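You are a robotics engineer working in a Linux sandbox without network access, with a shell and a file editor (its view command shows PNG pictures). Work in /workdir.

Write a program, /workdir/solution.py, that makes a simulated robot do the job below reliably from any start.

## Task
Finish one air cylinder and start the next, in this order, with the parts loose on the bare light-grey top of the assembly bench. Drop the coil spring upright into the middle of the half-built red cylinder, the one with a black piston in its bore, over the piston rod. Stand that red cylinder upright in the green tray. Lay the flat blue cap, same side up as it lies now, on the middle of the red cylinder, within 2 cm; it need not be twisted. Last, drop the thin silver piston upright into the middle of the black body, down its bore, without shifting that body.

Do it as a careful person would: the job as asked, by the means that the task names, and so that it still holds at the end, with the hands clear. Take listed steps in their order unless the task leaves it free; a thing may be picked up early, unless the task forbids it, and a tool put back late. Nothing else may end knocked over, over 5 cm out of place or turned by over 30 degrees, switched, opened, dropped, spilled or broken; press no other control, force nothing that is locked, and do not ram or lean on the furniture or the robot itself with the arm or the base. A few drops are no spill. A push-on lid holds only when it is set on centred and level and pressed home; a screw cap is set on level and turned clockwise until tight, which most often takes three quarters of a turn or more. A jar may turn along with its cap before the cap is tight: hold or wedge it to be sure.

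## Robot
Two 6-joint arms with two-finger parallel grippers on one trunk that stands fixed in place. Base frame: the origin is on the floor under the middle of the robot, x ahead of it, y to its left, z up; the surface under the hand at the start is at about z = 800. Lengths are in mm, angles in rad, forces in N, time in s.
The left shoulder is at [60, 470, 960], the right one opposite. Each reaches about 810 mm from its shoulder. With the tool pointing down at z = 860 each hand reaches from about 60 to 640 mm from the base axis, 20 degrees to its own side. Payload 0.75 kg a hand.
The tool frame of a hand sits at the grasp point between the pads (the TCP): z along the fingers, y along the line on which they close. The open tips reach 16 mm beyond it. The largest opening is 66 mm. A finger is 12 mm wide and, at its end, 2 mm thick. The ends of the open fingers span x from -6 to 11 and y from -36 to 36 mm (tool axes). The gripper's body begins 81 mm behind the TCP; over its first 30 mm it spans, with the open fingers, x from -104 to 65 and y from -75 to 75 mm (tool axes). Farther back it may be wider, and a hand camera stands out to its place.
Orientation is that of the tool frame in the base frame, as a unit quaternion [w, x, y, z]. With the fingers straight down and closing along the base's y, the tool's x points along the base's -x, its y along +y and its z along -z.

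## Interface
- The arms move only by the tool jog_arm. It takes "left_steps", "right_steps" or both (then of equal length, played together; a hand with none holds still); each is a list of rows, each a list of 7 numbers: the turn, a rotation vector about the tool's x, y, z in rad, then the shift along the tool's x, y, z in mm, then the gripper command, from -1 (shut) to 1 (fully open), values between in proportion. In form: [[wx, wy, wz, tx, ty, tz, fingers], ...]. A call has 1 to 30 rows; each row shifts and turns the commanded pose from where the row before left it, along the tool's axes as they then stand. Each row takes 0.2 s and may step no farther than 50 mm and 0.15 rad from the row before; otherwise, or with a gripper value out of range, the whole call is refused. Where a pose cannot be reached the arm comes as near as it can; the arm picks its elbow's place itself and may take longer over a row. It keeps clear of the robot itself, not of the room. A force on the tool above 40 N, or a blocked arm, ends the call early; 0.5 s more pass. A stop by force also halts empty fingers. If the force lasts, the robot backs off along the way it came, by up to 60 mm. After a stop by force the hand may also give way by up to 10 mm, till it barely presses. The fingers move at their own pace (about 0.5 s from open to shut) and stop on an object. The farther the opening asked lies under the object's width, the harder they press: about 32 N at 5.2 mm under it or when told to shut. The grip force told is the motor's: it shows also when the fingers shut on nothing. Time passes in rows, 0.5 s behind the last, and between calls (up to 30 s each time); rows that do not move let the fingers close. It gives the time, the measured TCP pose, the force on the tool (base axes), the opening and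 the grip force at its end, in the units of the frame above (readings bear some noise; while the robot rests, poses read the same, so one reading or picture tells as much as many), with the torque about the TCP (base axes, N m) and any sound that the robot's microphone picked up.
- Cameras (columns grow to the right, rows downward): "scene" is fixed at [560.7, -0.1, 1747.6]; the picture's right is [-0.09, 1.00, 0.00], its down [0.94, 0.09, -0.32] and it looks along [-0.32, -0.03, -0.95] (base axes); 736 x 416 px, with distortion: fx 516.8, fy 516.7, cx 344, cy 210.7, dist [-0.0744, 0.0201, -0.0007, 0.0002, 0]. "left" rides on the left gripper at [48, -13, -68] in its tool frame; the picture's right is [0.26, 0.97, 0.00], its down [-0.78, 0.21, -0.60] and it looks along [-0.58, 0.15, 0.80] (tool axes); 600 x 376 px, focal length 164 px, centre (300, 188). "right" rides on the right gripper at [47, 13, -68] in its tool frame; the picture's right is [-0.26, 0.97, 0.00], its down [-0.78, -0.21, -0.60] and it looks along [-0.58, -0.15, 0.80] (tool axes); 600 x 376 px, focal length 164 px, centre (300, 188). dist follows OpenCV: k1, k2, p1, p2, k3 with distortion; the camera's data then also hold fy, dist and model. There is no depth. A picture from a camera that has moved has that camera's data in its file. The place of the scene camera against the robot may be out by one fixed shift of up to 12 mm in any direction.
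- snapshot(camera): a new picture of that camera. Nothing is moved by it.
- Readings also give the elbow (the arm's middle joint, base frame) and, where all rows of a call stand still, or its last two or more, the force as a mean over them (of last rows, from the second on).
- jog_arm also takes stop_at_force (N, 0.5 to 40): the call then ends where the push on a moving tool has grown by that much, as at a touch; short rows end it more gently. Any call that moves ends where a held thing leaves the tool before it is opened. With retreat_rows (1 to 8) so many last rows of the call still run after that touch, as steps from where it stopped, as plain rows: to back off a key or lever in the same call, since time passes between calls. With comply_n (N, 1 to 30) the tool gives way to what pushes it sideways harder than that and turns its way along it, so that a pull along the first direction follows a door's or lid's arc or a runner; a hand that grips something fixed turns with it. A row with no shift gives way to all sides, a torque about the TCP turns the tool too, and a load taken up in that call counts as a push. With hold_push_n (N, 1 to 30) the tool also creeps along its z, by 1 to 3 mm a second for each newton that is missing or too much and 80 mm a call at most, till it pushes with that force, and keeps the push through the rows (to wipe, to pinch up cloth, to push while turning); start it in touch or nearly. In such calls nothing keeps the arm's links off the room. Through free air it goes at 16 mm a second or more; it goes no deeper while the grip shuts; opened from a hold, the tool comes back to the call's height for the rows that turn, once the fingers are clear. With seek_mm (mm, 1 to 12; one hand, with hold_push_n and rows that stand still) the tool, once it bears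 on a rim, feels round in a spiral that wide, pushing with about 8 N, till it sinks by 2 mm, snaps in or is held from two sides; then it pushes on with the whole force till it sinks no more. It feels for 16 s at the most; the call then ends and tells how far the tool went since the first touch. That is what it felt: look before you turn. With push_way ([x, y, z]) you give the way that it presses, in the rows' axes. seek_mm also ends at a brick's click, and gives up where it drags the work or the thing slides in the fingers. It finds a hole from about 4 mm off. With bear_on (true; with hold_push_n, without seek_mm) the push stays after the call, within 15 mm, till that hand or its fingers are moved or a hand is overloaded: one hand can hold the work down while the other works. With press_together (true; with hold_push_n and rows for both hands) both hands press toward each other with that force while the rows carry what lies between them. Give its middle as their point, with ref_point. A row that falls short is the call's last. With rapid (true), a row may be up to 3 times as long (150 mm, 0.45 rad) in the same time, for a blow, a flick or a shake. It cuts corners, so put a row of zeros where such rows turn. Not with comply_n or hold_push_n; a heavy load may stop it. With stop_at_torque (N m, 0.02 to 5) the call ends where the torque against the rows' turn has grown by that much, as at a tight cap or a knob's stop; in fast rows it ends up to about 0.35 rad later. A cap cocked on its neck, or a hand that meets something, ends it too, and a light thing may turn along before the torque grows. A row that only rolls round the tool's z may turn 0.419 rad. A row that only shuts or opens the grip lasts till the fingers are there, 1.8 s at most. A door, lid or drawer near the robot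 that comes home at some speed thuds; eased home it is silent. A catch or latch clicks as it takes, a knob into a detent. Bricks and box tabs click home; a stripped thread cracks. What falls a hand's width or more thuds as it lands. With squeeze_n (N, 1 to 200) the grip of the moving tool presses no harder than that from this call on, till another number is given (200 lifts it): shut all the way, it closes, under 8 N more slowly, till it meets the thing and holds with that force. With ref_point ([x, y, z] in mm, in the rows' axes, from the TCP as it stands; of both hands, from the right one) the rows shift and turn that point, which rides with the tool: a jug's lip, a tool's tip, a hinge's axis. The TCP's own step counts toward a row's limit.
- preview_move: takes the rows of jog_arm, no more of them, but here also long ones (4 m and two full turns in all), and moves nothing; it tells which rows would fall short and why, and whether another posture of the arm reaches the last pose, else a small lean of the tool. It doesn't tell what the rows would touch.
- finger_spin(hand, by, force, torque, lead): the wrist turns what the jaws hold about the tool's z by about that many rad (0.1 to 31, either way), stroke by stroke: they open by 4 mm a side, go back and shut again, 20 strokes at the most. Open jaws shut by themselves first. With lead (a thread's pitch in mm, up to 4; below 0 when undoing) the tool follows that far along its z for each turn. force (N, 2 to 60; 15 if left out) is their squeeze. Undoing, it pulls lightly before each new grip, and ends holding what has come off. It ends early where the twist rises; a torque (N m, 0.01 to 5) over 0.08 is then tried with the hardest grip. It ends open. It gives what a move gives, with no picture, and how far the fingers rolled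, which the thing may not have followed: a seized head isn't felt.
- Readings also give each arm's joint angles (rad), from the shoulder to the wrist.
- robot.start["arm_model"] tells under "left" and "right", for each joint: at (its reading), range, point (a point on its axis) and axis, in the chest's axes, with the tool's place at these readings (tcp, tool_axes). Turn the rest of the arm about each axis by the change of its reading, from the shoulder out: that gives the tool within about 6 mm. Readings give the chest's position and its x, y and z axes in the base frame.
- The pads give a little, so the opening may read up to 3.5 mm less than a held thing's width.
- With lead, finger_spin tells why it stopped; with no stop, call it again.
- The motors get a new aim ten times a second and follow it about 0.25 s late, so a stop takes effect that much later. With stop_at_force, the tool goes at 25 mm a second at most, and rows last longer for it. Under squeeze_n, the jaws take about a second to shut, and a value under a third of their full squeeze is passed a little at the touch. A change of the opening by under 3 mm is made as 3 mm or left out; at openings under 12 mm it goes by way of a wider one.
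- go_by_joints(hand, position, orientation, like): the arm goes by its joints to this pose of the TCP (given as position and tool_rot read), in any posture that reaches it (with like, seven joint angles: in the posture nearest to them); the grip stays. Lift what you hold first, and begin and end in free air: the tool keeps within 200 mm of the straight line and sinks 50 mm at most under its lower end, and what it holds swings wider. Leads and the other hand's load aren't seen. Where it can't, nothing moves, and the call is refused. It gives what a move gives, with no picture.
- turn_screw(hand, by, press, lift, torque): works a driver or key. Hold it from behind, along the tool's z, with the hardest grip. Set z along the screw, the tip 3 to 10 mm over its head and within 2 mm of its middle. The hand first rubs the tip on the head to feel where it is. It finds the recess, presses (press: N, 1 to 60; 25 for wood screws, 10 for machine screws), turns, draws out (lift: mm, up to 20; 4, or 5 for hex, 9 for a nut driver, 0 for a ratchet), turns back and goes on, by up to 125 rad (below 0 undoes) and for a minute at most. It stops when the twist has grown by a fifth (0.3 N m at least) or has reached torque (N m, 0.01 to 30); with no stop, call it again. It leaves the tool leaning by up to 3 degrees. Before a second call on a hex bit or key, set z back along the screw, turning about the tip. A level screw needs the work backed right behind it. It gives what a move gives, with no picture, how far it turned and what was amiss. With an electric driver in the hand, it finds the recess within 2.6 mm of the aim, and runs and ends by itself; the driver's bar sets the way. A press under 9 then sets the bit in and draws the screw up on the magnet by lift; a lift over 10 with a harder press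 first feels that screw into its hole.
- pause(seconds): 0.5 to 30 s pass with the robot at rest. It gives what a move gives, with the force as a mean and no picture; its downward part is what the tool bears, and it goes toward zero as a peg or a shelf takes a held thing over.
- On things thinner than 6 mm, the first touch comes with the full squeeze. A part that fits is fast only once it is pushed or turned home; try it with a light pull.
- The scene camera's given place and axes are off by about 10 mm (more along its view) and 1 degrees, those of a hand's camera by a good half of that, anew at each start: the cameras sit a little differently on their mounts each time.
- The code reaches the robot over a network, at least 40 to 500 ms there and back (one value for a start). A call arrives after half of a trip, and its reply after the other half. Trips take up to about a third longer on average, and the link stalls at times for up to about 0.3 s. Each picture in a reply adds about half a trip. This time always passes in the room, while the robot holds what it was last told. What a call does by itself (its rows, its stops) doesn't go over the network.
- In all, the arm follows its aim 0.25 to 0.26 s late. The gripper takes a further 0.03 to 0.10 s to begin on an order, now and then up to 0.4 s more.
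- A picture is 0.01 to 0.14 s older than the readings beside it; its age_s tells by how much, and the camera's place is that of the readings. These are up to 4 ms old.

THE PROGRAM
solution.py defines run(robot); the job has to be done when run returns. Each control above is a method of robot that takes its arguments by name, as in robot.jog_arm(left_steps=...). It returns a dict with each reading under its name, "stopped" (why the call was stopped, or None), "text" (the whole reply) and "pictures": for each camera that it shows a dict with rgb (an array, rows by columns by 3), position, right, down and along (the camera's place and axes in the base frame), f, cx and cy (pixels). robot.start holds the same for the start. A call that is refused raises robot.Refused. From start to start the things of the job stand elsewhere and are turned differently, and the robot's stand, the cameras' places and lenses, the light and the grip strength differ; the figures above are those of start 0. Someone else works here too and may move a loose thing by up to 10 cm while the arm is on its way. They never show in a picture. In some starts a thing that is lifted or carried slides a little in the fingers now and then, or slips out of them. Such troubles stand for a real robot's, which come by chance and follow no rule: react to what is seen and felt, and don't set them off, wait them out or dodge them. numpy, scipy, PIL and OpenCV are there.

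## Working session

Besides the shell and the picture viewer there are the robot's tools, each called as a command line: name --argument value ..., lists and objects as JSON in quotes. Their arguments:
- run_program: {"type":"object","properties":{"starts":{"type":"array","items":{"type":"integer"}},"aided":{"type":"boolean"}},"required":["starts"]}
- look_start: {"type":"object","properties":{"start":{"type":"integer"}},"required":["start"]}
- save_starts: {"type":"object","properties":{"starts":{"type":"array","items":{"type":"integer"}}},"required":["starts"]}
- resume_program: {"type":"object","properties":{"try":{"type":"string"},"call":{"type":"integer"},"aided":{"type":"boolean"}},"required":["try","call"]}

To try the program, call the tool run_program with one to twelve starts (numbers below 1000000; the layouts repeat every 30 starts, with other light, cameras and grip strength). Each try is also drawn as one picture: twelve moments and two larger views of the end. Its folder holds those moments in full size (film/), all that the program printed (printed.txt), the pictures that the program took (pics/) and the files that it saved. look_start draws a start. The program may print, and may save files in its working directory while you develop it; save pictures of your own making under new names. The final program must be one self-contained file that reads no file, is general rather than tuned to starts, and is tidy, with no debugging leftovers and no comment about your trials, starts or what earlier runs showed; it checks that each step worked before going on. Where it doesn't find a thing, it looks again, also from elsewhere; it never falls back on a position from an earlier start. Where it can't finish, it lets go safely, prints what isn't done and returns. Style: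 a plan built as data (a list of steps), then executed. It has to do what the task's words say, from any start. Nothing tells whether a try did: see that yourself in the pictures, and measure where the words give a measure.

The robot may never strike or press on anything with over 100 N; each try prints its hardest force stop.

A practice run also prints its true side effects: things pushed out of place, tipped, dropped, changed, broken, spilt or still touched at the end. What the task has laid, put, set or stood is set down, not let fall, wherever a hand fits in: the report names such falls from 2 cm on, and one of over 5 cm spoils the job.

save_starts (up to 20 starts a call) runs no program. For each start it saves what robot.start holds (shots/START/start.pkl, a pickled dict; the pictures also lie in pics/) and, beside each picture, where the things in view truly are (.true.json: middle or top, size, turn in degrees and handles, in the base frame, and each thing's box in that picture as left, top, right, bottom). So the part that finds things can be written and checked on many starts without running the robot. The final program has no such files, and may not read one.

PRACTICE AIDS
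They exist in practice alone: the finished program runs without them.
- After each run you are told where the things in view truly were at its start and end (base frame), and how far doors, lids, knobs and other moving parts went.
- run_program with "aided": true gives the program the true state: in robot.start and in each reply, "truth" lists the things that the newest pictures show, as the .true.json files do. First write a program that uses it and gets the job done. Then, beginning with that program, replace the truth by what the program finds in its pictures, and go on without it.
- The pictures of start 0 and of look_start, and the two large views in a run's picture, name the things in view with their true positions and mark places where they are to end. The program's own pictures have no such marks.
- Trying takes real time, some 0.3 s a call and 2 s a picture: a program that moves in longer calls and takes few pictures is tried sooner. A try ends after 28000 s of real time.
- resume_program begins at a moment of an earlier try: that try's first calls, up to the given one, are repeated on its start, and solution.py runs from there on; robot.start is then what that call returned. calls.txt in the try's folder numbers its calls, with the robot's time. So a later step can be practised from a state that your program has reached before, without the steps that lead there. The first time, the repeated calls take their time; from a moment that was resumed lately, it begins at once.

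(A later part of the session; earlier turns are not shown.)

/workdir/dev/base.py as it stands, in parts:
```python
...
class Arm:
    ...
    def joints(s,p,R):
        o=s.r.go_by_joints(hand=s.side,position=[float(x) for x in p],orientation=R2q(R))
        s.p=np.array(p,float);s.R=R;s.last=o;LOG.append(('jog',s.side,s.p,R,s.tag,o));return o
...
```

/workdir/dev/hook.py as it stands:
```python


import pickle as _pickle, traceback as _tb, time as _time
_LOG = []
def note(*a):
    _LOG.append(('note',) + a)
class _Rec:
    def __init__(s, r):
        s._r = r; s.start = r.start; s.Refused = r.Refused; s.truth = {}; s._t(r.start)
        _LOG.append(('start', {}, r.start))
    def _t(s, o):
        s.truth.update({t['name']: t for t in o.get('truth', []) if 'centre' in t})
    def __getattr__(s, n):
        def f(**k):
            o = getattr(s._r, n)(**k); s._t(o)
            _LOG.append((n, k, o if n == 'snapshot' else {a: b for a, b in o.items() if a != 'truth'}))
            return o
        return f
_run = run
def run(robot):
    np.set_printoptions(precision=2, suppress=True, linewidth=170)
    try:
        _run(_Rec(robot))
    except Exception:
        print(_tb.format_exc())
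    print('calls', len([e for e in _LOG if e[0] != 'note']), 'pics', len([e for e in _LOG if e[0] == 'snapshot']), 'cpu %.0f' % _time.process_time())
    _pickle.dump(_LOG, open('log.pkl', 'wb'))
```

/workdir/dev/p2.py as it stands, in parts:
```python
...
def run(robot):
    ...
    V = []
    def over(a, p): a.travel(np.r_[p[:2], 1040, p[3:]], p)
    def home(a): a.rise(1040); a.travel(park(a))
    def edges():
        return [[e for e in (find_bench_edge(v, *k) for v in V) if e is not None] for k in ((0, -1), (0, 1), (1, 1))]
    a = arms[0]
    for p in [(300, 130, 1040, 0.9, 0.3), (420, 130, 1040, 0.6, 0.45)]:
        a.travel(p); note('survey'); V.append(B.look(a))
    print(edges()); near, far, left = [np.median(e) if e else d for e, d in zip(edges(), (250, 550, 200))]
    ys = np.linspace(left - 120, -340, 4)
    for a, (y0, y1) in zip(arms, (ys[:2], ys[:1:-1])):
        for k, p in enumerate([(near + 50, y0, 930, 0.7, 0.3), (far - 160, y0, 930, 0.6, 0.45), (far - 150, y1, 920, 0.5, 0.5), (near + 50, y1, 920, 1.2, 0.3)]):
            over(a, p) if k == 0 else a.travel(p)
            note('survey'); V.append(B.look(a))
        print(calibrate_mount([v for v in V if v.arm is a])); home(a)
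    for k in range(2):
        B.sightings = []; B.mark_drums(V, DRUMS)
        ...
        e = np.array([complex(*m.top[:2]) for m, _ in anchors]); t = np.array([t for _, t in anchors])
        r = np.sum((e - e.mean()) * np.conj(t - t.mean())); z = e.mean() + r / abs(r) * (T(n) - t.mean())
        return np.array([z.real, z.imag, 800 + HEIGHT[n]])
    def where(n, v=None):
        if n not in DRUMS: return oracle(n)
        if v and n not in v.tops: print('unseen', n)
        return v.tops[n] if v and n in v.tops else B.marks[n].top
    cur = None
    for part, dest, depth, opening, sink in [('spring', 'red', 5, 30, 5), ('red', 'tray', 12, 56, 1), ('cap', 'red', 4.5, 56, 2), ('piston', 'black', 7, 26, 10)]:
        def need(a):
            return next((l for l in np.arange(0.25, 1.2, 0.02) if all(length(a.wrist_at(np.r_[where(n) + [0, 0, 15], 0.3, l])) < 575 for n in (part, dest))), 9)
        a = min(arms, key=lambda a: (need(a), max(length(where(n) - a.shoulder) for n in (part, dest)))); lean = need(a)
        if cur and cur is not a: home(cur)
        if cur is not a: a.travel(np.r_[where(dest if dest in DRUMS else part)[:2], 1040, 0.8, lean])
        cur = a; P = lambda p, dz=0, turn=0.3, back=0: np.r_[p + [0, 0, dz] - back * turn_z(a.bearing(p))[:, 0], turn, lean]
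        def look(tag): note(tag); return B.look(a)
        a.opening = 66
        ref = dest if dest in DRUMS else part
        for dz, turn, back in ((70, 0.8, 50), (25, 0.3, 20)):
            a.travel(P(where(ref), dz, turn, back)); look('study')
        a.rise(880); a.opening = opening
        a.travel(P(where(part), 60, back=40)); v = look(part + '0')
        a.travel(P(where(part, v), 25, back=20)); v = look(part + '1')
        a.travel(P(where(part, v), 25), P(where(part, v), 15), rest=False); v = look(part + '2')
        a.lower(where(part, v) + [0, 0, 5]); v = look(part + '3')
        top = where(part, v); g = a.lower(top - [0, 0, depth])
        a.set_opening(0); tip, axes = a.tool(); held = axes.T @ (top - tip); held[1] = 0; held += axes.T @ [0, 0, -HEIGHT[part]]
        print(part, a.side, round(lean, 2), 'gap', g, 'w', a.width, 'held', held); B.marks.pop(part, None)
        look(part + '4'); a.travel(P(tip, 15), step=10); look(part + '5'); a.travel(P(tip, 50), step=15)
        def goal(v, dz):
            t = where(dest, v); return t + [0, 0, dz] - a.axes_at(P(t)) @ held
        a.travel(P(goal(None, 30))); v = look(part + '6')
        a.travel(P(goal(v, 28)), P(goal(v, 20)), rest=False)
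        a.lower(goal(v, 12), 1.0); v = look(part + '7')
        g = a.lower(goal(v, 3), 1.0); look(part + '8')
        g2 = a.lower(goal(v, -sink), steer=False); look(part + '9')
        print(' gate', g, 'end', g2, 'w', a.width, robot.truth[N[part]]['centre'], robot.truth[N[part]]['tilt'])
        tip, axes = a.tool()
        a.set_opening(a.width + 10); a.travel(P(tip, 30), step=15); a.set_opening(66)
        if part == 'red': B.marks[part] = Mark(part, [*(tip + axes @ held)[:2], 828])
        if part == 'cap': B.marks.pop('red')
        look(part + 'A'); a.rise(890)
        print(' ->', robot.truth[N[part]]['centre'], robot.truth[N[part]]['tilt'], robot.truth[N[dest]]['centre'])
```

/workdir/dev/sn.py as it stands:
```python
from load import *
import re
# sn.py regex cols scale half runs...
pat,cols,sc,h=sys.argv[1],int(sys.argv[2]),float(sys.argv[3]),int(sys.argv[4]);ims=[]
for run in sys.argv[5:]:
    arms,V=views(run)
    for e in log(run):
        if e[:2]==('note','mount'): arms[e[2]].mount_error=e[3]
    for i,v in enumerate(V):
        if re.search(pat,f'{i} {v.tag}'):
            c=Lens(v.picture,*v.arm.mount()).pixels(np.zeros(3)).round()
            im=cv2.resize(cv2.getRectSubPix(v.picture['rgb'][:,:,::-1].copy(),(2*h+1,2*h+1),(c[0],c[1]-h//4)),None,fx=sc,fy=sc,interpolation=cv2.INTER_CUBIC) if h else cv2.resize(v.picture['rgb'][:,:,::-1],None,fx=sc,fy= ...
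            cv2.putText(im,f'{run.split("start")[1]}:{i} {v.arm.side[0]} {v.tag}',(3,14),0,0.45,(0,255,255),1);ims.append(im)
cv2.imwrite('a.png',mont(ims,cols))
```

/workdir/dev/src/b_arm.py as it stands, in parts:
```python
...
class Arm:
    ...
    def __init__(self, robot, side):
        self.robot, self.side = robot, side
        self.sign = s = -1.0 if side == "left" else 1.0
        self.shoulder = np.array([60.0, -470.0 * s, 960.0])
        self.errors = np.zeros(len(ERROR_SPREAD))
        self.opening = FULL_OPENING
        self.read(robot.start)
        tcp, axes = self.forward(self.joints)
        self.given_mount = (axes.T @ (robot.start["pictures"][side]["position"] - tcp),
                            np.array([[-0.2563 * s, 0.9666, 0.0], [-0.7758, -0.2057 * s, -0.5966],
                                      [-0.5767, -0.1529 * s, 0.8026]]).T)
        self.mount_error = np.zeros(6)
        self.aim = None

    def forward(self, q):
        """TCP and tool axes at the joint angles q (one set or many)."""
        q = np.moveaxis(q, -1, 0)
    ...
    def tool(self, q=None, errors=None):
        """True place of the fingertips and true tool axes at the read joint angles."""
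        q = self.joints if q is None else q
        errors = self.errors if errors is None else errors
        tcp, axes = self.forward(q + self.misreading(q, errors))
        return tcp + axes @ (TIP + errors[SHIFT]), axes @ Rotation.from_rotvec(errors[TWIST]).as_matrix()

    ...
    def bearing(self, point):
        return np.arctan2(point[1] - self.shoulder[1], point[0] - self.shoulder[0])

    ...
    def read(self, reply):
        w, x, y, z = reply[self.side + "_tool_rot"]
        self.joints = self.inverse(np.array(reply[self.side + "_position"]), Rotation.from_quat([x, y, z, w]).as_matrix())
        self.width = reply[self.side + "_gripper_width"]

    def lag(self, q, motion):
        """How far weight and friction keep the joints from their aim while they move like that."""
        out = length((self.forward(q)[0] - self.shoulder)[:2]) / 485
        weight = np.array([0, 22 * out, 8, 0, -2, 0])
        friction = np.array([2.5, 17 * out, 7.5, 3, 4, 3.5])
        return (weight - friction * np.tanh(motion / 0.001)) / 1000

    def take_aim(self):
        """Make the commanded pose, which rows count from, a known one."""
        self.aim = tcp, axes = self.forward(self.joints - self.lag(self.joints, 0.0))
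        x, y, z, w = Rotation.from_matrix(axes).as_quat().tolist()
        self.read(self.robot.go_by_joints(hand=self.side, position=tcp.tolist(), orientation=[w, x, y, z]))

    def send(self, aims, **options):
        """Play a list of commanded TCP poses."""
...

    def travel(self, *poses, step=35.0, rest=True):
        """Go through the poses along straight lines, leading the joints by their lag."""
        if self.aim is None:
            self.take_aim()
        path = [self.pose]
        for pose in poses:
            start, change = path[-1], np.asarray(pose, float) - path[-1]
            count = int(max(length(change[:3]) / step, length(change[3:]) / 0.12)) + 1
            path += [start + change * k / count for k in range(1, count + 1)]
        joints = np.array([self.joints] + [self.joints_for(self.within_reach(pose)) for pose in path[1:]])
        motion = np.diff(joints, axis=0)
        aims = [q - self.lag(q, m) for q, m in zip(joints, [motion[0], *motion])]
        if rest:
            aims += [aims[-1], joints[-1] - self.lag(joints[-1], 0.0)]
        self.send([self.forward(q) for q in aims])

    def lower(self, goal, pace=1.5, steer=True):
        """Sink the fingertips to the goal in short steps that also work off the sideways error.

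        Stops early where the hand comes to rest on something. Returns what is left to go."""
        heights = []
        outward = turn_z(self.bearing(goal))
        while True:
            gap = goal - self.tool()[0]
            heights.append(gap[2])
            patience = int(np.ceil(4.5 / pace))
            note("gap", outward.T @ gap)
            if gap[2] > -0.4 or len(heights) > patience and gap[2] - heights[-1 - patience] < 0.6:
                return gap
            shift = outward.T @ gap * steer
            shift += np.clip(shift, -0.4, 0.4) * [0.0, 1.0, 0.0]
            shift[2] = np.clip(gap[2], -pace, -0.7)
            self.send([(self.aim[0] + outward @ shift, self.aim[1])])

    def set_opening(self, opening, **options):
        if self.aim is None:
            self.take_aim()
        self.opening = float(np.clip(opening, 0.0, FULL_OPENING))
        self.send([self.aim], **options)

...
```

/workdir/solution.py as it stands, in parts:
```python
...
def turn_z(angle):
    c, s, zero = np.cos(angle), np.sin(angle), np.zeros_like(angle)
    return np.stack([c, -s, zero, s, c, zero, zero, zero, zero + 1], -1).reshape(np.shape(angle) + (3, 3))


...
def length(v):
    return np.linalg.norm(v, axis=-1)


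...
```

run_program --starts '[8,4]' --aided true

```text
start 8: the program ran to its end; ended at 910 s after 954 calls; force stops 0; side effects: none; picture: runs/012_start8/film.png
truly, at the start (base frame, mm): coil spring middle [475.0, 8.0, 807.0], turned 133.0 degrees; half-built cylinder middle [475.0, -58.0, 812.0], turned -90.0 degrees; finished tray top [470.0, -234.0, 803.0], turned 42.0 degrees; dispensed cylinder cap middle [305.0, -87.0, 804.0], turned 57.0 degrees; thin piston middle [269.0, 115.0, 810.0], turned 154.0 degrees; narrow-bore cylinder body middle [435.0, 122.0, 811.0], turned 63.0 degrees; wide piston middle [475.0, -58.0, 813.0], turned -105.0 degrees; finished tray middle [470.0, -234.0, 807.0], turned 42.0 degrees; left signal plug middle [707.0, 117.0, 851.0], turned -90.0 degrees; wide-bore cylinder body middle [698.0, 315.0, 981.0], turned -78.0 degrees; left signal cable middle [740.0, 151.0, 858.0]
truly, at the end (base frame, mm): coil spring middle [475.0, 8.0, 807.0], turned 133.0 degrees; half-built cylinder middle [475.0, -58.0, 812.0], turned -90.0 degrees; finished tray top [470.0, -234.0, 803.0], turned 42.0 degrees; dispensed cylinder cap middle [305.0, -87.0, 804.0], turned 57.0 degrees; thin piston middle [269.0, 115.0, 810.0], turned 154.0 degrees; narrow-bore cylinder body middle [435.0, 122.0, 811.0], turned 63.0 degrees; wide piston middle [475.0, -58.0, 813.0], turned -105.0 degrees; finished tray middle [470.0, -234.0, 807.0], turned 42.0 degrees; left signal plug middle [707.0, 117.0, 851.0], turned -90.0 degrees; right plug front thumb screw middle [684.0, -238.0, 860.0], turned to 0.0 degrees (shut 0.0, open 270.0); left signal cable middle [740.0, 151.0, 858.0]; right signal plug middle [707.0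, -238.0, 851.0], turned -90.0 degrees; right signal cable middle [741.0, -211.0, 862.0]; wide-bore cylinder body middle [698.0, 315.0, 981.0], turned -78.0 degrees
truly, parts that move: right plug front thumb screw turns from 0 (shut) to 270 (open) degrees: 0 at the start, 0 to 0 on the way, 0 at the end
330.0 trans 1.0 first [-1.52  0.2 ] mean [0.29 0.06] rms [0.53 0.3 ] n [20, 20, 21] over [-0.03 -0.34  0.3 ]
330.0 mono 1.0 first [-1.54  0.18] mean [-0.11 -0.02] rms [0.49 0.28] n [20, 21, 21] over [0.42 0.78 0.79]
330.0 mono 2.0 first [-1.02  0.21] mean [-0.02 -0.07] rms [0.45 0.33] n [10, 11, 11] over [-0.31 -0.12  0.47]
330.0 mono 0.7 first [-1.42  0.34] mean [-0.   -0.15] rms [0.51 0.42] n [29, 29, 26] over [ 0.05  0.49 -0.2 ]
420.0 trans 1.0 first [-1.86  0.13] mean [-0.06 -0.08] rms [0.31 0.32] n [20, 20, 19] over [0.29 0.69 0.3 ]
420.0 mono 1.0 first [-1.21 -0.24] mean [ 0.54 -0.02] rms [0.61 0.24] n [17, 35, 19] over [ 0.03  0.39 -0.29]
420.0 mono 2.0 first [-1.11  0.13] mean [-0.   -0.09] rms [0.42 0.35] n [12, 11, 10] over [ 1.1   0.46 -0.09]
420.0 mono 0.7 first [-0.86  0.26] mean [-0.06 -0.09] rms [0.79 0.2 ] n [28, 26, 27] over [-0.19 -0.26  0.41]
520.0 trans 1.0 first [-0.83  0.64] mean [-0.1 -0. ] rms [0.43 0.54] n [15, 35, 35] over [ 0.63  0.59 -0.33]
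520.0 mono 1.0 first [0.23 0.42] mean [ 0.05 -0.14] rms [0.85 0.53] n [40, 40, 40] over [-0.88 -1.7   2.94]
520.0 mono 2.0 first [-0.5   0.22] mean [-0.24 -0.08] rms [0.7  0.16] n [23, 21, 22] over [0.74 0.31 1.06]
520.0 mono 0.7 first [0.02 0.58] mean [ 0.2  -0.15] rms [0.2  0.15] n [40, 40, 40] over [-6.02 -7.35 -6.95]
calls 955 pics 0 cpu 3

start 4: the program ran to its end; ended at 800 s after 986 calls; force stops 0; side effects: none; picture: runs/012_start4/film.png
truly, at the start (base frame, mm): coil spring middle [354.0, 223.0, 807.0], turned -18.0 degrees; half-built cylinder middle [425.0, 212.0, 812.0], turned -90.0 degrees; finished tray top [417.0, -19.0, 803.0], turned 18.0 degrees; dispensed cylinder cap middle [262.0, 226.0, 804.0], turned 111.0 degrees; thin piston middle [215.0, 385.0, 810.0], turned -73.0 degrees; narrow-bore cylinder body middle [352.0, 398.0, 811.0], turned 158.0 degrees; finished tray middle [417.0, -19.0, 807.0], turned 18.0 degrees; wide piston middle [425.0, 212.0, 813.0], turned -105.0 degrees; wide-bore cylinder body middle [648.0, 565.0, 981.0], turned -78.0 degrees; right signal plug middle [657.0, 12.0, 851.0], turned -90.0 degrees; left signal plug middle [657.0, 367.0, 851.0], turned -90.0 degrees; workpiece pallet middle [705.0, 598.0, 954.0], turned -90.0 degrees; left signal cable middle [690.0, 401.0, 858.0]; right signal cable middle [691.0, 39.0, 862.0]; gauge lever middle [607.0, -273.0, 940.0], turned to -0.0 degrees (shut 0.0, open 55.0)
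truly, at the end (base frame, mm): coil spring middle [354.0, 223.0, 807.0], turned -18.0 degrees; half-built cylinder middle [425.0, 212.0, 812.0], turned -90.0 degrees; finished tray top [417.0, -19.0, 803.0], turned 18.0 degrees; dispensed cylinder cap middle [262.0, 226.0, 804.0], turned 111.0 degrees; thin piston middle [215.0, 385.0, 810.0], turned -73.0 degrees; narrow-bore cylinder body middle [352.0, 398.0, 811.0], turned 158.0 degrees; finished tray middle [417.0, -19.0, 807.0], turned 18.0 degrees; right signal plug middle [657.0, 12.0, 851.0], turned -90.0 degrees; wide piston middle [425.0, 212.0, 813.0], turned -105.0 degrees; gauge lever middle [607.0, -273.0, 940.0], turned to -0.0 degrees (shut 0.0, open 55.0); wide-bore cylinder body middle [648.0, 565.0, 981.0], turned -78.0 degrees; spring shuttle middle [849.0, -29.0, 815.0], slid to 0.0 (shut 0.0, open 76.0); left signal plug middle [657.0, 367.0, 851.0], turned -90.0 degrees; workpiece pallet middle [705.0, 598.0, 954.0], turned -90.0 degrees; left signal cable middle [690.0, 401.0, 858.0]
truly, parts that move: gauge lever turns from 0 (shut) to 55 (open) degrees: -0 at the start, -0 to -0 on the way, -0 at the end; leak tester guard turns from 0 (shut) to 100 (open) degrees: 0 at the start, 0 to 0 on the way, 0 at the end; spring shuttle slides from 0 (shut) to 76 (open) mm: 0 at the start, 0 to 0 on the way, 0 at the end
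330.0 trans 1.0 first [-1.83  0.4 ] mean [0.2  0.19] rms [0.37 0.41] n [21, 20, 19] over [-0.23 -0.33 -0.01]
330.0 mono 1.0 first [-1.4   0.41] mean [-0.   -0.03] rms [0.6  0.36] n [21, 21, 21] over [ 0.69 -0.01 -0.12]
330.0 mono 2.0 first [-1.35  0.35] mean [ 0.01 -0.08] rms [0.19 0.24] n [11, 11, 11] over [-0.31  0.07 -0.13]
330.0 mono 0.7 first [-1.45  0.07] mean [-0.04 -0.07] rms [0.6  0.38] n [29, 29, 29] over [ 0.51 -0.04  0.09]
420.0 trans 1.0 first [-1.42 -0.08] mean [0.08 0.02] rms [0.35 0.27] n [20, 21, 20] over [-0.    0.15 -0.3 ]
420.0 mono 1.0 first [-1.36 -0.6 ] mean [ 0.07 -0.13] rms [0.37 0.34] n [19, 20, 21] over [-0.35  0.    0.47]
420.0 mono 2.0 first [-1.19 -0.3 ] mean [-0.09  0.12] rms [0.28 0.36] n [12, 19, 11] over [ 0.76 -0.3  -0.02]
420.0 mono 0.7 first [-1.09 -0.22] mean [-0.09 -0.04] rms [0.43 0.3 ] n [40, 29, 28] over [-1.74  0.49 -0.24]
520.0 trans 1.0 first [-0.27 -0.4 ] mean [0.09 0.07] rms [0.52 0.33] n [33, 37, 34] over [-0.3   1.36  0.71]
520.0 mono 1.0 first [-0.76 -0.4 ] mean [-0.08  0.03] rms [0.64 0.49] n [40, 38, 40] over [-0.32 -0.15 -1.1 ]
520.0 mono 2.0 first [-0.19 -0.07] mean [-0.14 -0.05] rms [0.73 0.25] n [20, 22, 18] over [2.02 2.32 1.96]
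520.0 mono 0.7 first [-0.23 -0.35] mean [0.35 0.21] rms [0.35 0.21] n [40, 40, 40] over [-5.16 -8.84 -7.96]
calls 987 pics 0 cpu 3
```

```bash
cd /workdir/dev; python - <<'E'
s=open('src/b_arm.py').read()
a=s.index("    def lower(");b=s.index("    def set_opening")
s=s[:a]+'''    def lower(self, goal, pace=1.0):
        """Sink the fingertips to the goal in short steps that also work off the sideways error.

        The steps stay steep, so that no pitch joint has to reverse through its friction. Ends early
        where the hand comes to rest on something. Returns what is left to go."""
        outward = turn_z(self.bearing(goal))
        give = 0.013 * length((goal - self.shoulder)[:2])
        slack = np.inf
        while True:
            gap = outward.T @ (goal - self.tool()[0])
            note("gap", gap)
            behind = -gap[2] - self.aim[0][2]
            slack = min(slack, behind)
            if gap[2] > -0.4 or behind > slack + give:
                return outward @ gap
            down = np.clip(-gap[2], 0.7, pace)
            across = 0.7 * gap[1] * (abs(gap[1]) > 0.2)
            if abs(gap[1]) > 0.35:
                across += 0.65 * (np.sign(across) - self.swing)
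                self.swing = np.sign(across)
            out = np.clip(0.7 * gap[0] + 0.03 * max(-gap[2] - 3, 0), -0.4 * down, 0.12 * down + 0.4 * max(gap[0] - 0.7, 0))
            self.send([(self.aim[0] + outward @ [out, across, -down], self.aim[1])])

'''+s[b:]
s=s.replace('''    def travel(self, *poses, step=35.0, rest=True):
        """Go through the poses along straight lines, leading the joints by their lag."""''','''    def travel(self, *poses, step=35.0, sinking=False):
        """Go through the poses along straight lines, leading the joints by their lag.

        Ends at rest, or with the joints set to go on sinking."""''')
s=s.replace('''        if rest:
            aims += [aims[-1], joints[-1] - self.lag(joints[-1], 0.0)]
''','''        aims += [aims[-1], joints[-1] - self.lag(joints[-1], sinking * np.array([0, 1, 1, 0, -1, 0]))]
        self.swing = 0.0
''')
s=s.replace('''        self.aim = None

    def forward''','''        self.aim = None
        self.swing = 0.0                  # the way in which the waist's friction is taken up

    def forward''')
open('src/b_arm.py','w').write(s)
s=open('p2.py').read()
s=s.replace("rest=False","sinking=True").replace(", steer=False","")
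s=s.replace("a.travel(P(where(part, v), 25), P(where(part, v), 15), sinking=True)","a.take_aim(); a.travel(P(where(part, v), 25, back=-2), P(where(part, v), 15, back=-0.5), sinking=True)")
s=s.replace("a.travel(P(goal(v, 28)), P(goal(v, 20)), sinking=True)","a.take_aim(); a.travel(P(goal(v, 28), back=-2), P(goal(v, 18), back=-0.5), sinking=True)")
s=s.replace("a.lower(where(part, v) + [0, 0, 5])","a.lower(where(part, v) + [0, 0, 5], 2)").replace("a.lower(top - [0, 0, depth])","a.lower(top - [0, 0, depth], 1.5)")
s=s.replace("print(edges()); ","").replace("if v and n not in v.tops: print('unseen', n)","pass")
s=s.replace("('red', 'tray', 12, 56, 1), ('cap', 'red', 4.5, 56, 2), ","")
open('p2.py','w').write(s)
E
cat src/*.py p2.py hook.py > ../solution.py
```

```text
(no output)
```

run_program --starts '[0,2,5,10,15,18]' --aided true

```text
start 0: the program ran to its end; ended at 199 s after 164 calls; force stops 0; side effects: none; picture: runs/013_start0/film.png
truly, at the start (base frame, mm): coil spring middle [526.0, 78.0, 807.0], turned -141.0 degrees; half-built cylinder middle [475.0, 50.0, 812.0], turned -90.0 degrees; finished tray top [448.0, -218.0, 803.0], turned 133.0 degrees; dispensed cylinder cap middle [299.0, 30.0, 804.0], turned 59.0 degrees; thin piston middle [282.0, 207.0, 810.0], turned -44.0 degrees; narrow-bore cylinder body middle [501.0, 213.0, 811.0], turned 100.0 degrees; finished tray middle [448.0, -218.0, 807.0], turned 133.0 degrees; wide piston middle [475.0, 50.0, 813.0], turned -105.0 degrees; gauge lever middle [657.0, -323.0, 940.0], turned to -0.0 degrees (shut 0.0, open 55.0); right signal plug middle [707.0, -38.0, 851.0], turned -90.0 degrees; right signal cable middle [741.0, -11.0, 862.0]
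truly, at the end (base frame, mm): coil spring middle [476.0, 51.0, 815.0], turned -147.0 degrees; half-built cylinder middle [475.0, 50.0, 812.0], turned -90.0 degrees; finished tray top [448.0, -218.0, 803.0], turned 133.0 degrees; dispensed cylinder cap middle [299.0, 30.0, 804.0], turned 59.0 degrees; thin piston middle [501.0, 214.0, 810.0], turned -11.0 degrees; narrow-bore cylinder body middle [429.0, 262.0, 811.0], turned 94.0 degrees; wide piston middle [475.0, 50.0, 813.0], turned -105.0 degrees; finished tray middle [448.0, -218.0, 807.0], turned 133.0 degrees; gauge lever middle [657.0, -323.0, 940.0], turned to -0.0 degrees (shut 0.0, open 55.0)
truly, parts that move: gauge lever turns from 0 (shut) to 55 (open) degrees: -0 at the start, -0 to -0 on the way, -0 at the end; gauge foot slides from 0 (shut) to 58 (open) mm: -0 at the start, -0 to -0 on the way, -0 at the end; leak tester guard turns from 0 (shut) to 100 (open) degrees: 0 at the start, 0 to 0 on the way, 0 at the end
True
True
[237. 572. 401.]
spring left 0.25 gap [-0.44 -0.   -0.19] w 13.7 held [-2.11 -0.    8.62]
 gate [ 0.32 -0.33  0.56] end [-1.18  0.27 -0.38] w 13.7 [476.0, 50.0, 827.0] 0
 -> [476.0, 51.0, 815.0] 0 [475.0, 50.0, 812.0]
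piston left 0.25 gap [-0.23 -0.2   0.47] w 6.5 held [-3.6   0.11 12.75]
 gate [-0.03  0.72 -0.33] end [0.16 0.59 0.23] w 6.5 [501.0, 213.0, 823.0] 0
 -> [501.0, 214.0, 810.0] 0 [429.0, 262.0, 811.0]
calls 165 pics 36 cpu 5

start 2: the program ran to its end; ended at 227 s after 165 calls; force stops 0; side effects: none; picture: runs/013_start2/film.png
truly, at the start (base frame, mm): coil spring middle [530.0, -171.0, 807.0], turned 82.0 degrees; half-built cylinder middle [475.0, -161.0, 812.0], turned -90.0 degrees; finished tray top [525.0, -468.0, 803.0], turned -109.0 degrees; dispensed cylinder cap middle [492.0, -224.0, 804.0], turned -10.0 degrees; thin piston middle [365.0, 42.0, 810.0], turned -88.0 degrees; narrow-bore cylinder body middle [519.0, -33.0, 811.0], turned -33.0 degrees; wide piston middle [475.0, -161.0, 813.0], turned -105.0 degrees; gauge lever middle [657.0, -373.0, 940.0], turned to -0.0 degrees (shut 0.0, open 55.0); finished tray middle [525.0, -468.0, 807.0], turned -109.0 degrees; gauge zero key middle [710.0, -417.0, 961.0], slid to -0.0 (shut 0.0, open 3.0); right plug front thumb screw middle [684.0, -88.0, 860.0], turned to 0.0 degrees (shut 0.0, open 270.0); gauge foot middle [708.0, -407.0, 848.0], slid to -0.0 (shut 0.0, open 58.0); right signal plug middle [707.0, -88.0, 851.0], turned -90.0 degrees; leak tester guard middle [716.0, -530.0, 867.0], turned to 0.0 degrees (shut 0.0, open 100.0); hold-down pad middle [718.0, -530.0, 868.0], slid to -0.0 (shut 0.0, open 4.0); right signal cable middle [741.0, -61.0, 862.0]
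truly, at the end (base frame, mm): coil spring middle [477.0, -157.0, 831.0], turned 95.0 degrees; half-built cylinder middle [476.0, -160.0, 812.0], turned -90.0 degrees; finished tray top [525.0, -468.0, 803.0], turned -109.0 degrees; dispensed cylinder cap middle [492.0, -224.0, 804.0], turned -10.0 degrees; thin piston middle [520.0, -31.0, 813.0], turned -111.0 degrees; narrow-bore cylinder body middle [520.0, -31.0, 811.0], turned -34.0 degrees; right plug front thumb screw middle [684.0, -88.0, 860.0], turned to 0.0 degrees (shut 0.0, open 270.0); right signal plug middle [707.0, -88.0, 851.0], turned -90.0 degrees; right signal cable middle [741.0, -61.0, 862.0]; gauge lever middle [657.0, -373.0, 940.0], turned to -0.0 degrees (shut 0.0, open 55.0); gauge foot middle [708.0, -407.0, 848.0], slid to -0.0 (shut 0.0, open 58.0); gauge zero key middle [710.0, -417.0, 961.0], slid to -0.0 (shut 0.0, open 3.0); finished tray middle [525.0, -468.0, 807.0], turned -109.0 degrees
truly, parts that move: gauge lever turns from 0 (shut) to 55 (open) degrees: -0 at the start, -0 to -0 on the way, -0 at the end; gauge zero key slides from 0 (shut) to 3 (open) mm: -0 at the start, -0 to -0 on the way, -0 at the end; right plug front thumb screw turns from 0 (shut) to 270 (open) degrees: 0 at the start, 0 to 0 on the way, 0 at the end; gauge foot slides from 0 (shut) to 58 (open) mm: -0 at the start, -0 to -0 on the way, -0 at the end; leak tester guard turns from 0 (shut) to 100 (open) degrees: 0 at the start, 0 to 0 on the way, 0 at the end; hold-down pad slides from 0 (shut) to 4 (open) mm: -0 at the start, -0 to -0 on the way, -0 at the end; test key slides from 0 (shut) to 3 (open) mm: -0 at the start, -0 to -0 on the way, -0 at the end
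True
True
[242. 571. 352.]
spring right 0.25 gap [0.45 0.1  0.27] w 13.7 held [-1.81  0.01  7.84]
 gate [ 0.66 -0.18 -0.25] end [-2.34 -1.98 -3.16] w 13.7 [477.0, -157.0, 831.0] 4
 -> [477.0, -157.0, 831.0] 2 [476.0, -160.0, 812.0]
piston right 0.31 gap [0.88 0.58 0.53] w 6.3 held [-2.8   0.01 12.5 ]
 gate [ 0.69 -0.41 -0.21] end [-2.45 -1.76 -9.38] w 6.3 [520.0, -30.0, 832.0] 1
 -> [520.0, -31.0, 813.0] 0 [520.0, -31.0, 811.0]
calls 166 pics 36 cpu 6

start 5: the program ran to its end; ended at 241 s after 175 calls; force stops 0; side effects: none; picture: runs/013_start5/film.png
truly, at the start (base frame, mm): coil spring middle [334.0, 45.0, 807.0], turned 127.0 degrees; half-built cylinder middle [360.0, -23.0, 812.0], turned -90.0 degrees; finished tray top [455.0, -339.0, 803.0], turned 23.0 degrees; dispensed cylinder cap middle [290.0, -127.0, 804.0], turned 61.0 degrees; thin piston middle [263.0, -57.0, 810.0], turned -4.0 degrees; narrow-bore cylinder body middle [418.0, 143.0, 811.0], turned -48.0 degrees; finished tray middle [455.0, -339.0, 807.0], turned 23.0 degrees; wide piston middle [360.0, -23.0, 813.0], turned -105.0 degrees; gauge lever middle [657.0, -323.0, 940.0], turned to -0.0 degrees (shut 0.0, open 55.0); gauge zero key middle [710.0, -367.0, 961.0], slid to -0.0 (shut 0.0, open 3.0); gauge foot middle [708.0, -357.0, 848.0], slid to -0.0 (shut 0.0, open 58.0); right signal plug middle [707.0, -38.0, 851.0], turned -90.0 degrees
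truly, at the end (base frame, mm): coil spring middle [360.0, -24.0, 815.0], turned 117.0 degrees; half-built cylinder middle [360.0, -24.0, 812.0], turned -90.0 degrees; finished tray top [455.0, -339.0, 803.0], turned 23.0 degrees; dispensed cylinder cap middle [290.0, -127.0, 804.0], turned 61.0 degrees; thin piston middle [416.0, 142.0, 810.0], turned 20.0 degrees; narrow-bore cylinder body middle [470.0, 221.0, 811.0], turned -57.0 degrees; wide piston middle [360.0, -24.0, 813.0], turned -107.0 degrees; finished tray middle [455.0, -339.0, 807.0], turned 23.0 degrees; gauge lever middle [657.0, -323.0, 940.0], turned to -0.0 degrees (shut 0.0, open 55.0)
truly, parts that move: gauge lever turns from 0 (shut) to 55 (open) degrees: -0 at the start, -0 to -0 on the way, -0 at the end; gauge zero key slides from 0 (shut) to 3 (open) mm: -0 at the start, -0 to -0 on the way, -0 at the end; gauge foot slides from 0 (shut) to 58 (open) mm: -0 at the start, -0 to -0 on the way, -0 at the end; leak tester guard turns from 0 (shut) to 100 (open) degrees: 0 at the start, 0 to 0 on the way, 0 at the end; test key slides from 0 (shut) to 3 (open) mm: -0 at the start, -0 to -0 on the way, -0 at the end
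True
True
[320. 566. 402.]
spring left 0.25 gap [-0.52  0.96 -0.28] w 13.8 held [-3.09 -0.04  8.27]
 gate [-0.08 -0.42  0.59] end [-1.23  2.14 -0.03] w 13.8 [360.0, -27.0, 830.0] 3
 -> [360.0, -24.0, 815.0] 0 [360.0, -24.0, 812.0]
piston left 0.25 gap [-1.28  2.14 -0.37] w 6.3 held [-6.15  0.08 12.78]
 gate [0.18 0.07 0.04] end [ 0.43 -0.5   0.43] w 6.3 [416.0, 142.0, 821.0] 0
 -> [416.0, 142.0, 810.0] 0 [470.0, 221.0, 811.0]
calls 176 pics 36 cpu 7

start 10: the program ran to its end; ended at 252 s after 177 calls; force stops 0; side effects: body red is still touched; picture: runs/013_start10/film.png
truly, at the start (base frame, mm): coil spring middle [399.0, 26.0, 807.0], turned -42.0 degrees; half-built cylinder middle [475.0, -53.0, 812.0], turned -90.0 degrees; finished tray top [548.0, -263.0, 803.0], turned -88.0 degrees; dispensed cylinder cap middle [412.0, -176.0, 804.0], turned 46.0 degrees; thin piston middle [383.0, 191.0, 810.0], turned -164.0 degrees; narrow-bore cylinder body middle [421.0, 100.0, 811.0], turned 11.0 degrees; wide piston middle [475.0, -53.0, 813.0], turned -105.0 degrees; finished tray middle [548.0, -263.0, 807.0], turned -88.0 degrees; left plug front thumb screw middle [684.0, 317.0, 860.0], turned to 0.0 degrees (shut 0.0, open 270.0); right signal plug middle [707.0, -38.0, 851.0], turned -90.0 degrees
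truly, at the end (base frame, mm): coil spring middle [248.0, -420.0, 1032.0], turned -100.0 degrees; half-built cylinder middle [247.0, -420.0, 1030.0], turned -133.0 degrees; finished tray top [548.0, -263.0, 803.0], turned -88.0 degrees; dispensed cylinder cap middle [412.0, -176.0, 804.0], turned 46.0 degrees; thin piston middle [423.0, 99.0, 813.0], turned -172.0 degrees; narrow-bore cylinder body middle [423.0, 99.0, 811.0], turned 11.0 degrees; wide piston middle [248.0, -420.0, 1031.0], turned -150.0 degrees; right signal plug middle [707.0, -38.0, 851.0], turned -90.0 degrees; left plug front thumb screw middle [684.0, 317.0, 860.0], turned to 0.0 degrees (shut 0.0, open 270.0); right signal cable middle [741.0, -11.0, 862.0]; left signal plug middle [707.0, 317.0, 851.0], turned -90.0 degrees; finished tray middle [548.0, -263.0, 807.0], turned -88.0 degrees; gauge lever middle [657.0, -322.0, 940.0], turned to -0.0 degrees (shut 0.0, open 55.0)
truly, parts that move: left plug front thumb screw turns from 0 (shut) to 270 (open) degrees: 0 at the start, 0 to 0 on the way, 0 at the end; gauge lever turns from 0 (shut) to 55 (open) degrees: -0 at the start, -0 to -0 on the way, -0 at the end; gauge zero key slides from 0 (shut) to 3 (open) mm: -0 at the start, -0 to -0 on the way, -0 at the end; gauge foot slides from 0 (shut) to 58 (open) mm: -0 at the start, -0 to -0 on the way, -0 at the end; leak tester guard turns from 0 (shut) to 100 (open) degrees: 0 at the start, 0 to 0 on the way, 0 at the end; test key slides from 0 (shut) to 3 (open) mm: -0 at the start, -0 to -0 on the way, -0 at the end; right plug front thumb screw turns from 0 (shut) to 270 (open) degrees: 0 at the start, 0 to 0 on the way, 0 at the end; spring shuttle slides from 0 (shut) to 76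 (open) mm: 0 at the start, 0 to 0 on the way, 0 at the end
True
True
[248. 576. 406.]
spring right 0.25 gap [-0.54 -0.04  2.42] w 13.9 held [-2.39 -0.    5.84]
 gate [ 0.12 -0.04 -0.17] end [-0.65 -0.29  0.6 ] w 13.9 [475.0, -51.0, 830.0] 4
 -> [471.0, -53.0, 880.0] 1 [472.0, -53.0, 877.0]
piston left 0.25 gap [ 0.14 -0.1   1.03] w 6.3 held [-2.73 -0.02 12.08]
 gate [ 0.34  0.69 -0.22] end [-1.96  1.37 -7.54] w 6.3 [422.0, 98.0, 832.0] 1
 -> [423.0, 99.0, 813.0] 0 [423.0, 99.0, 811.0]
calls 178 pics 36 cpu 6

start 15: the program ran to its end; ended at 193 s after 170 calls; force stops 0; side effects: none; picture: runs/013_start15/film.png
truly, at the start (base frame, mm): coil spring middle [530.0, -303.0, 807.0], turned -127.0 degrees; half-built cylinder middle [475.0, -262.0, 812.0], turned -90.0 degrees; finished tray top [578.0, -483.0, 803.0], turned 68.0 degrees; dispensed cylinder cap middle [305.0, -319.0, 804.0], turned -2.0 degrees; thin piston middle [463.0, -171.0, 810.0], turned -52.0 degrees; narrow-bore cylinder body middle [548.0, 27.0, 811.0], turned 157.0 degrees; wide piston middle [475.0, -262.0, 813.0], turned -105.0 degrees; gauge lever middle [657.0, -373.0, 940.0], turned to -0.0 degrees (shut 0.0, open 55.0); finished tray middle [578.0, -483.0, 807.0], turned 68.0 degrees; gauge foot middle [708.0, -407.0, 848.0], slid to -0.0 (shut 0.0, open 58.0); leak tester guard middle [716.0, -530.0, 867.0], turned to 0.0 degrees (shut 0.0, open 100.0); right signal plug middle [707.0, -88.0, 851.0], turned -90.0 degrees; test key middle [706.0, -590.0, 845.0], slid to -0.0 (shut 0.0, open 3.0)
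truly, at the end (base frame, mm): coil spring middle [475.0, -261.0, 815.0], turned -102.0 degrees; half-built cylinder middle [475.0, -262.0, 812.0], turned -90.0 degrees; finished tray top [578.0, -483.0, 803.0], turned 68.0 degrees; dispensed cylinder cap middle [305.0, -319.0, 804.0], turned -2.0 degrees; thin piston middle [550.0, 28.0, 813.0], turned -47.0 degrees; narrow-bore cylinder body middle [550.0, 28.0, 811.0], turned 157.0 degrees; right plug front thumb screw middle [684.0, -88.0, 860.0], turned to 0.0 degrees (shut 0.0, open 270.0); right signal plug middle [707.0, -88.0, 851.0], turned -90.0 degrees; right signal cable middle [741.0, -61.0, 862.0]; left plug front thumb screw middle [684.0, 267.0, 860.0], turned to 0.0 degrees (shut 0.0, open 270.0); left signal plug middle [707.0, 267.0, 851.0], turned -90.0 degrees; wide piston middle [476.0, -262.0, 813.0], turned -104.0 degrees; left signal cable middle [740.0, 301.0, 858.0]; spring shuttle middle [899.0, -129.0, 815.0], slid to 0.0 (shut 0.0, open 76.0); gauge lever middle [657.0, -373.0, 940.0], turned to -0.0 degrees (shut 0.0, open 55.0)
truly, parts that move: gauge lever turns from 0 (shut) to 55 (open) degrees: -0 at the start, -0 to -0 on the way, -0 at the end; gauge foot slides from 0 (shut) to 58 (open) mm: -0 at the start, -0 to -0 on the way, -0 at the end; leak tester guard turns from 0 (shut) to 100 (open) degrees: 0 at the start, 0 to 0 on the way, 0 at the end; test key slides from 0 (shut) to 3 (open) mm: -0 at the start, -0 to -0 on the way, -0 at the end; right plug front thumb screw turns from 0 (shut) to 270 (open) degrees: 0 at the start, 0 to 0 on the way, 0 at the end; cap feed key slides from 0 (shut) to 3 (open) mm: -0 at the start, -0 to -0 on the way, -0 at the end; spring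 feed key slides from 0 (shut) to 3 (open) mm: -0 at the start, -0 to -0 on the way, -0 at the end; spring shuttle slides from 0 (shut) to 76 (open) mm: 0 at the start, 0 to 0 on the way, 0 at the end
True
True
[242. 570. 354.]
spring right 0.25 gap [-0.06  0.26  0.23] w 14.0 held [-2.21 -0.01  7.86]
 gate [-0.08 -0.39  0.1 ] end [-2.01 -1.27 -2.95] w 13.7 [477.0, -262.0, 830.0] 1
 -> [475.0, -261.0, 815.0] 0 [475.0, -262.0, 812.0]
piston right 0.65 gap [-1.58 -0.95 -0.22] w 6.5 held [-9.65 -0.01  9.91]
 gate [0.06 1.69 0.58] end [-2.41 -2.52 -7.92] w 6.5 [551.0, 28.0, 832.0] 2
 -> [550.0, 28.0, 813.0] 0 [550.0, 28.0, 811.0]
calls 171 pics 36 cpu 5

start 18: the program ran to its end; ended at 200 s after 171 calls; force stops 0; side effects: none; picture: runs/013_start18/film.png
truly, at the start (base frame, mm): coil spring middle [590.0, 257.0, 807.0], turned -42.0 degrees; half-built cylinder middle [525.0, 86.0, 812.0], turned -90.0 degrees; finished tray top [497.0, -189.0, 803.0], turned 135.0 degrees; dispensed cylinder cap middle [397.0, -41.0, 804.0], turned -103.0 degrees; thin piston middle [434.0, 97.0, 810.0], turned -33.0 degrees; narrow-bore cylinder body middle [508.0, 194.0, 811.0], turned 139.0 degrees; finished tray middle [497.0, -189.0, 807.0], turned 135.0 degrees; wide piston middle [525.0, 86.0, 813.0], turned -105.0 degrees; gauge lever middle [707.0, -323.0, 940.0], turned to -0.0 degrees (shut 0.0, open 55.0); right signal plug middle [757.0, -38.0, 851.0], turned -90.0 degrees
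truly, at the end (base frame, mm): coil spring middle [525.0, 84.0, 815.0], turned -55.0 degrees; half-built cylinder middle [525.0, 86.0, 812.0], turned -90.0 degrees; finished tray top [497.0, -189.0, 803.0], turned 135.0 degrees; dispensed cylinder cap middle [397.0, -41.0, 804.0], turned -103.0 degrees; thin piston middle [507.0, 192.0, 813.0], turned -18.0 degrees; narrow-bore cylinder body middle [507.0, 193.0, 811.0], turned 139.0 degrees; wide piston middle [525.0, 85.0, 813.0], turned -105.0 degrees; left signal plug middle [757.0, 317.0, 851.0], turned -90.0 degrees; left signal cable middle [790.0, 351.0, 858.0]; right signal plug middle [757.0, -38.0, 851.0], turned -90.0 degrees; right signal cable middle [791.0, -11.0, 862.0]; finished tray middle [497.0, -189.0, 807.0], turned 135.0 degrees
truly, parts that move: gauge lever turns from 0 (shut) to 55 (open) degrees: -0 at the start, -0 to -0 on the way, -0 at the end; gauge zero key slides from 0 (shut) to 3 (open) mm: -0 at the start, -0 to -0 on the way, -0 at the end; gauge foot slides from 0 (shut) to 58 (open) mm: -0 at the start, -0 to -0 on the way, -0 at the end; leak tester guard turns from 0 (shut) to 100 (open) degrees: 0 at the start, 0 to 0 on the way, 0 at the end
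True
True
[289. 617. 400.]
spring left 0.25 gap [-1.73  0.74  0.24] w 14.0 held [-3.67 -0.02  7.7 ]
 gate [ 1.4  -1.57  0.92] end [-0.75  0.66  2.01] w 14.0 [525.0, 84.0, 824.0] 0
 -> [525.0, 84.0, 815.0] 0 [525.0, 86.0, 812.0]
piston left 0.25 gap [-0.56  0.18 -0.33] w 6.6 held [-4.07  0.09 12.8 ]
 gate [ 0.46 -1.12  1.2 ] end [ 1.06 -0.64 -0.19] w 6.3 [507.0, 193.0, 822.0] 0
 -> [507.0, 192.0, 813.0] 0 [507.0, 193.0, 811.0]
calls 172 pics 36 cpu 6
```

```bash
cd /workdir/dev; python sn.py '(spring[3589]|piston[01389])' 9 2.1 50 013_start{0,2,5,10,15,18}
```

```text
(no output)
```

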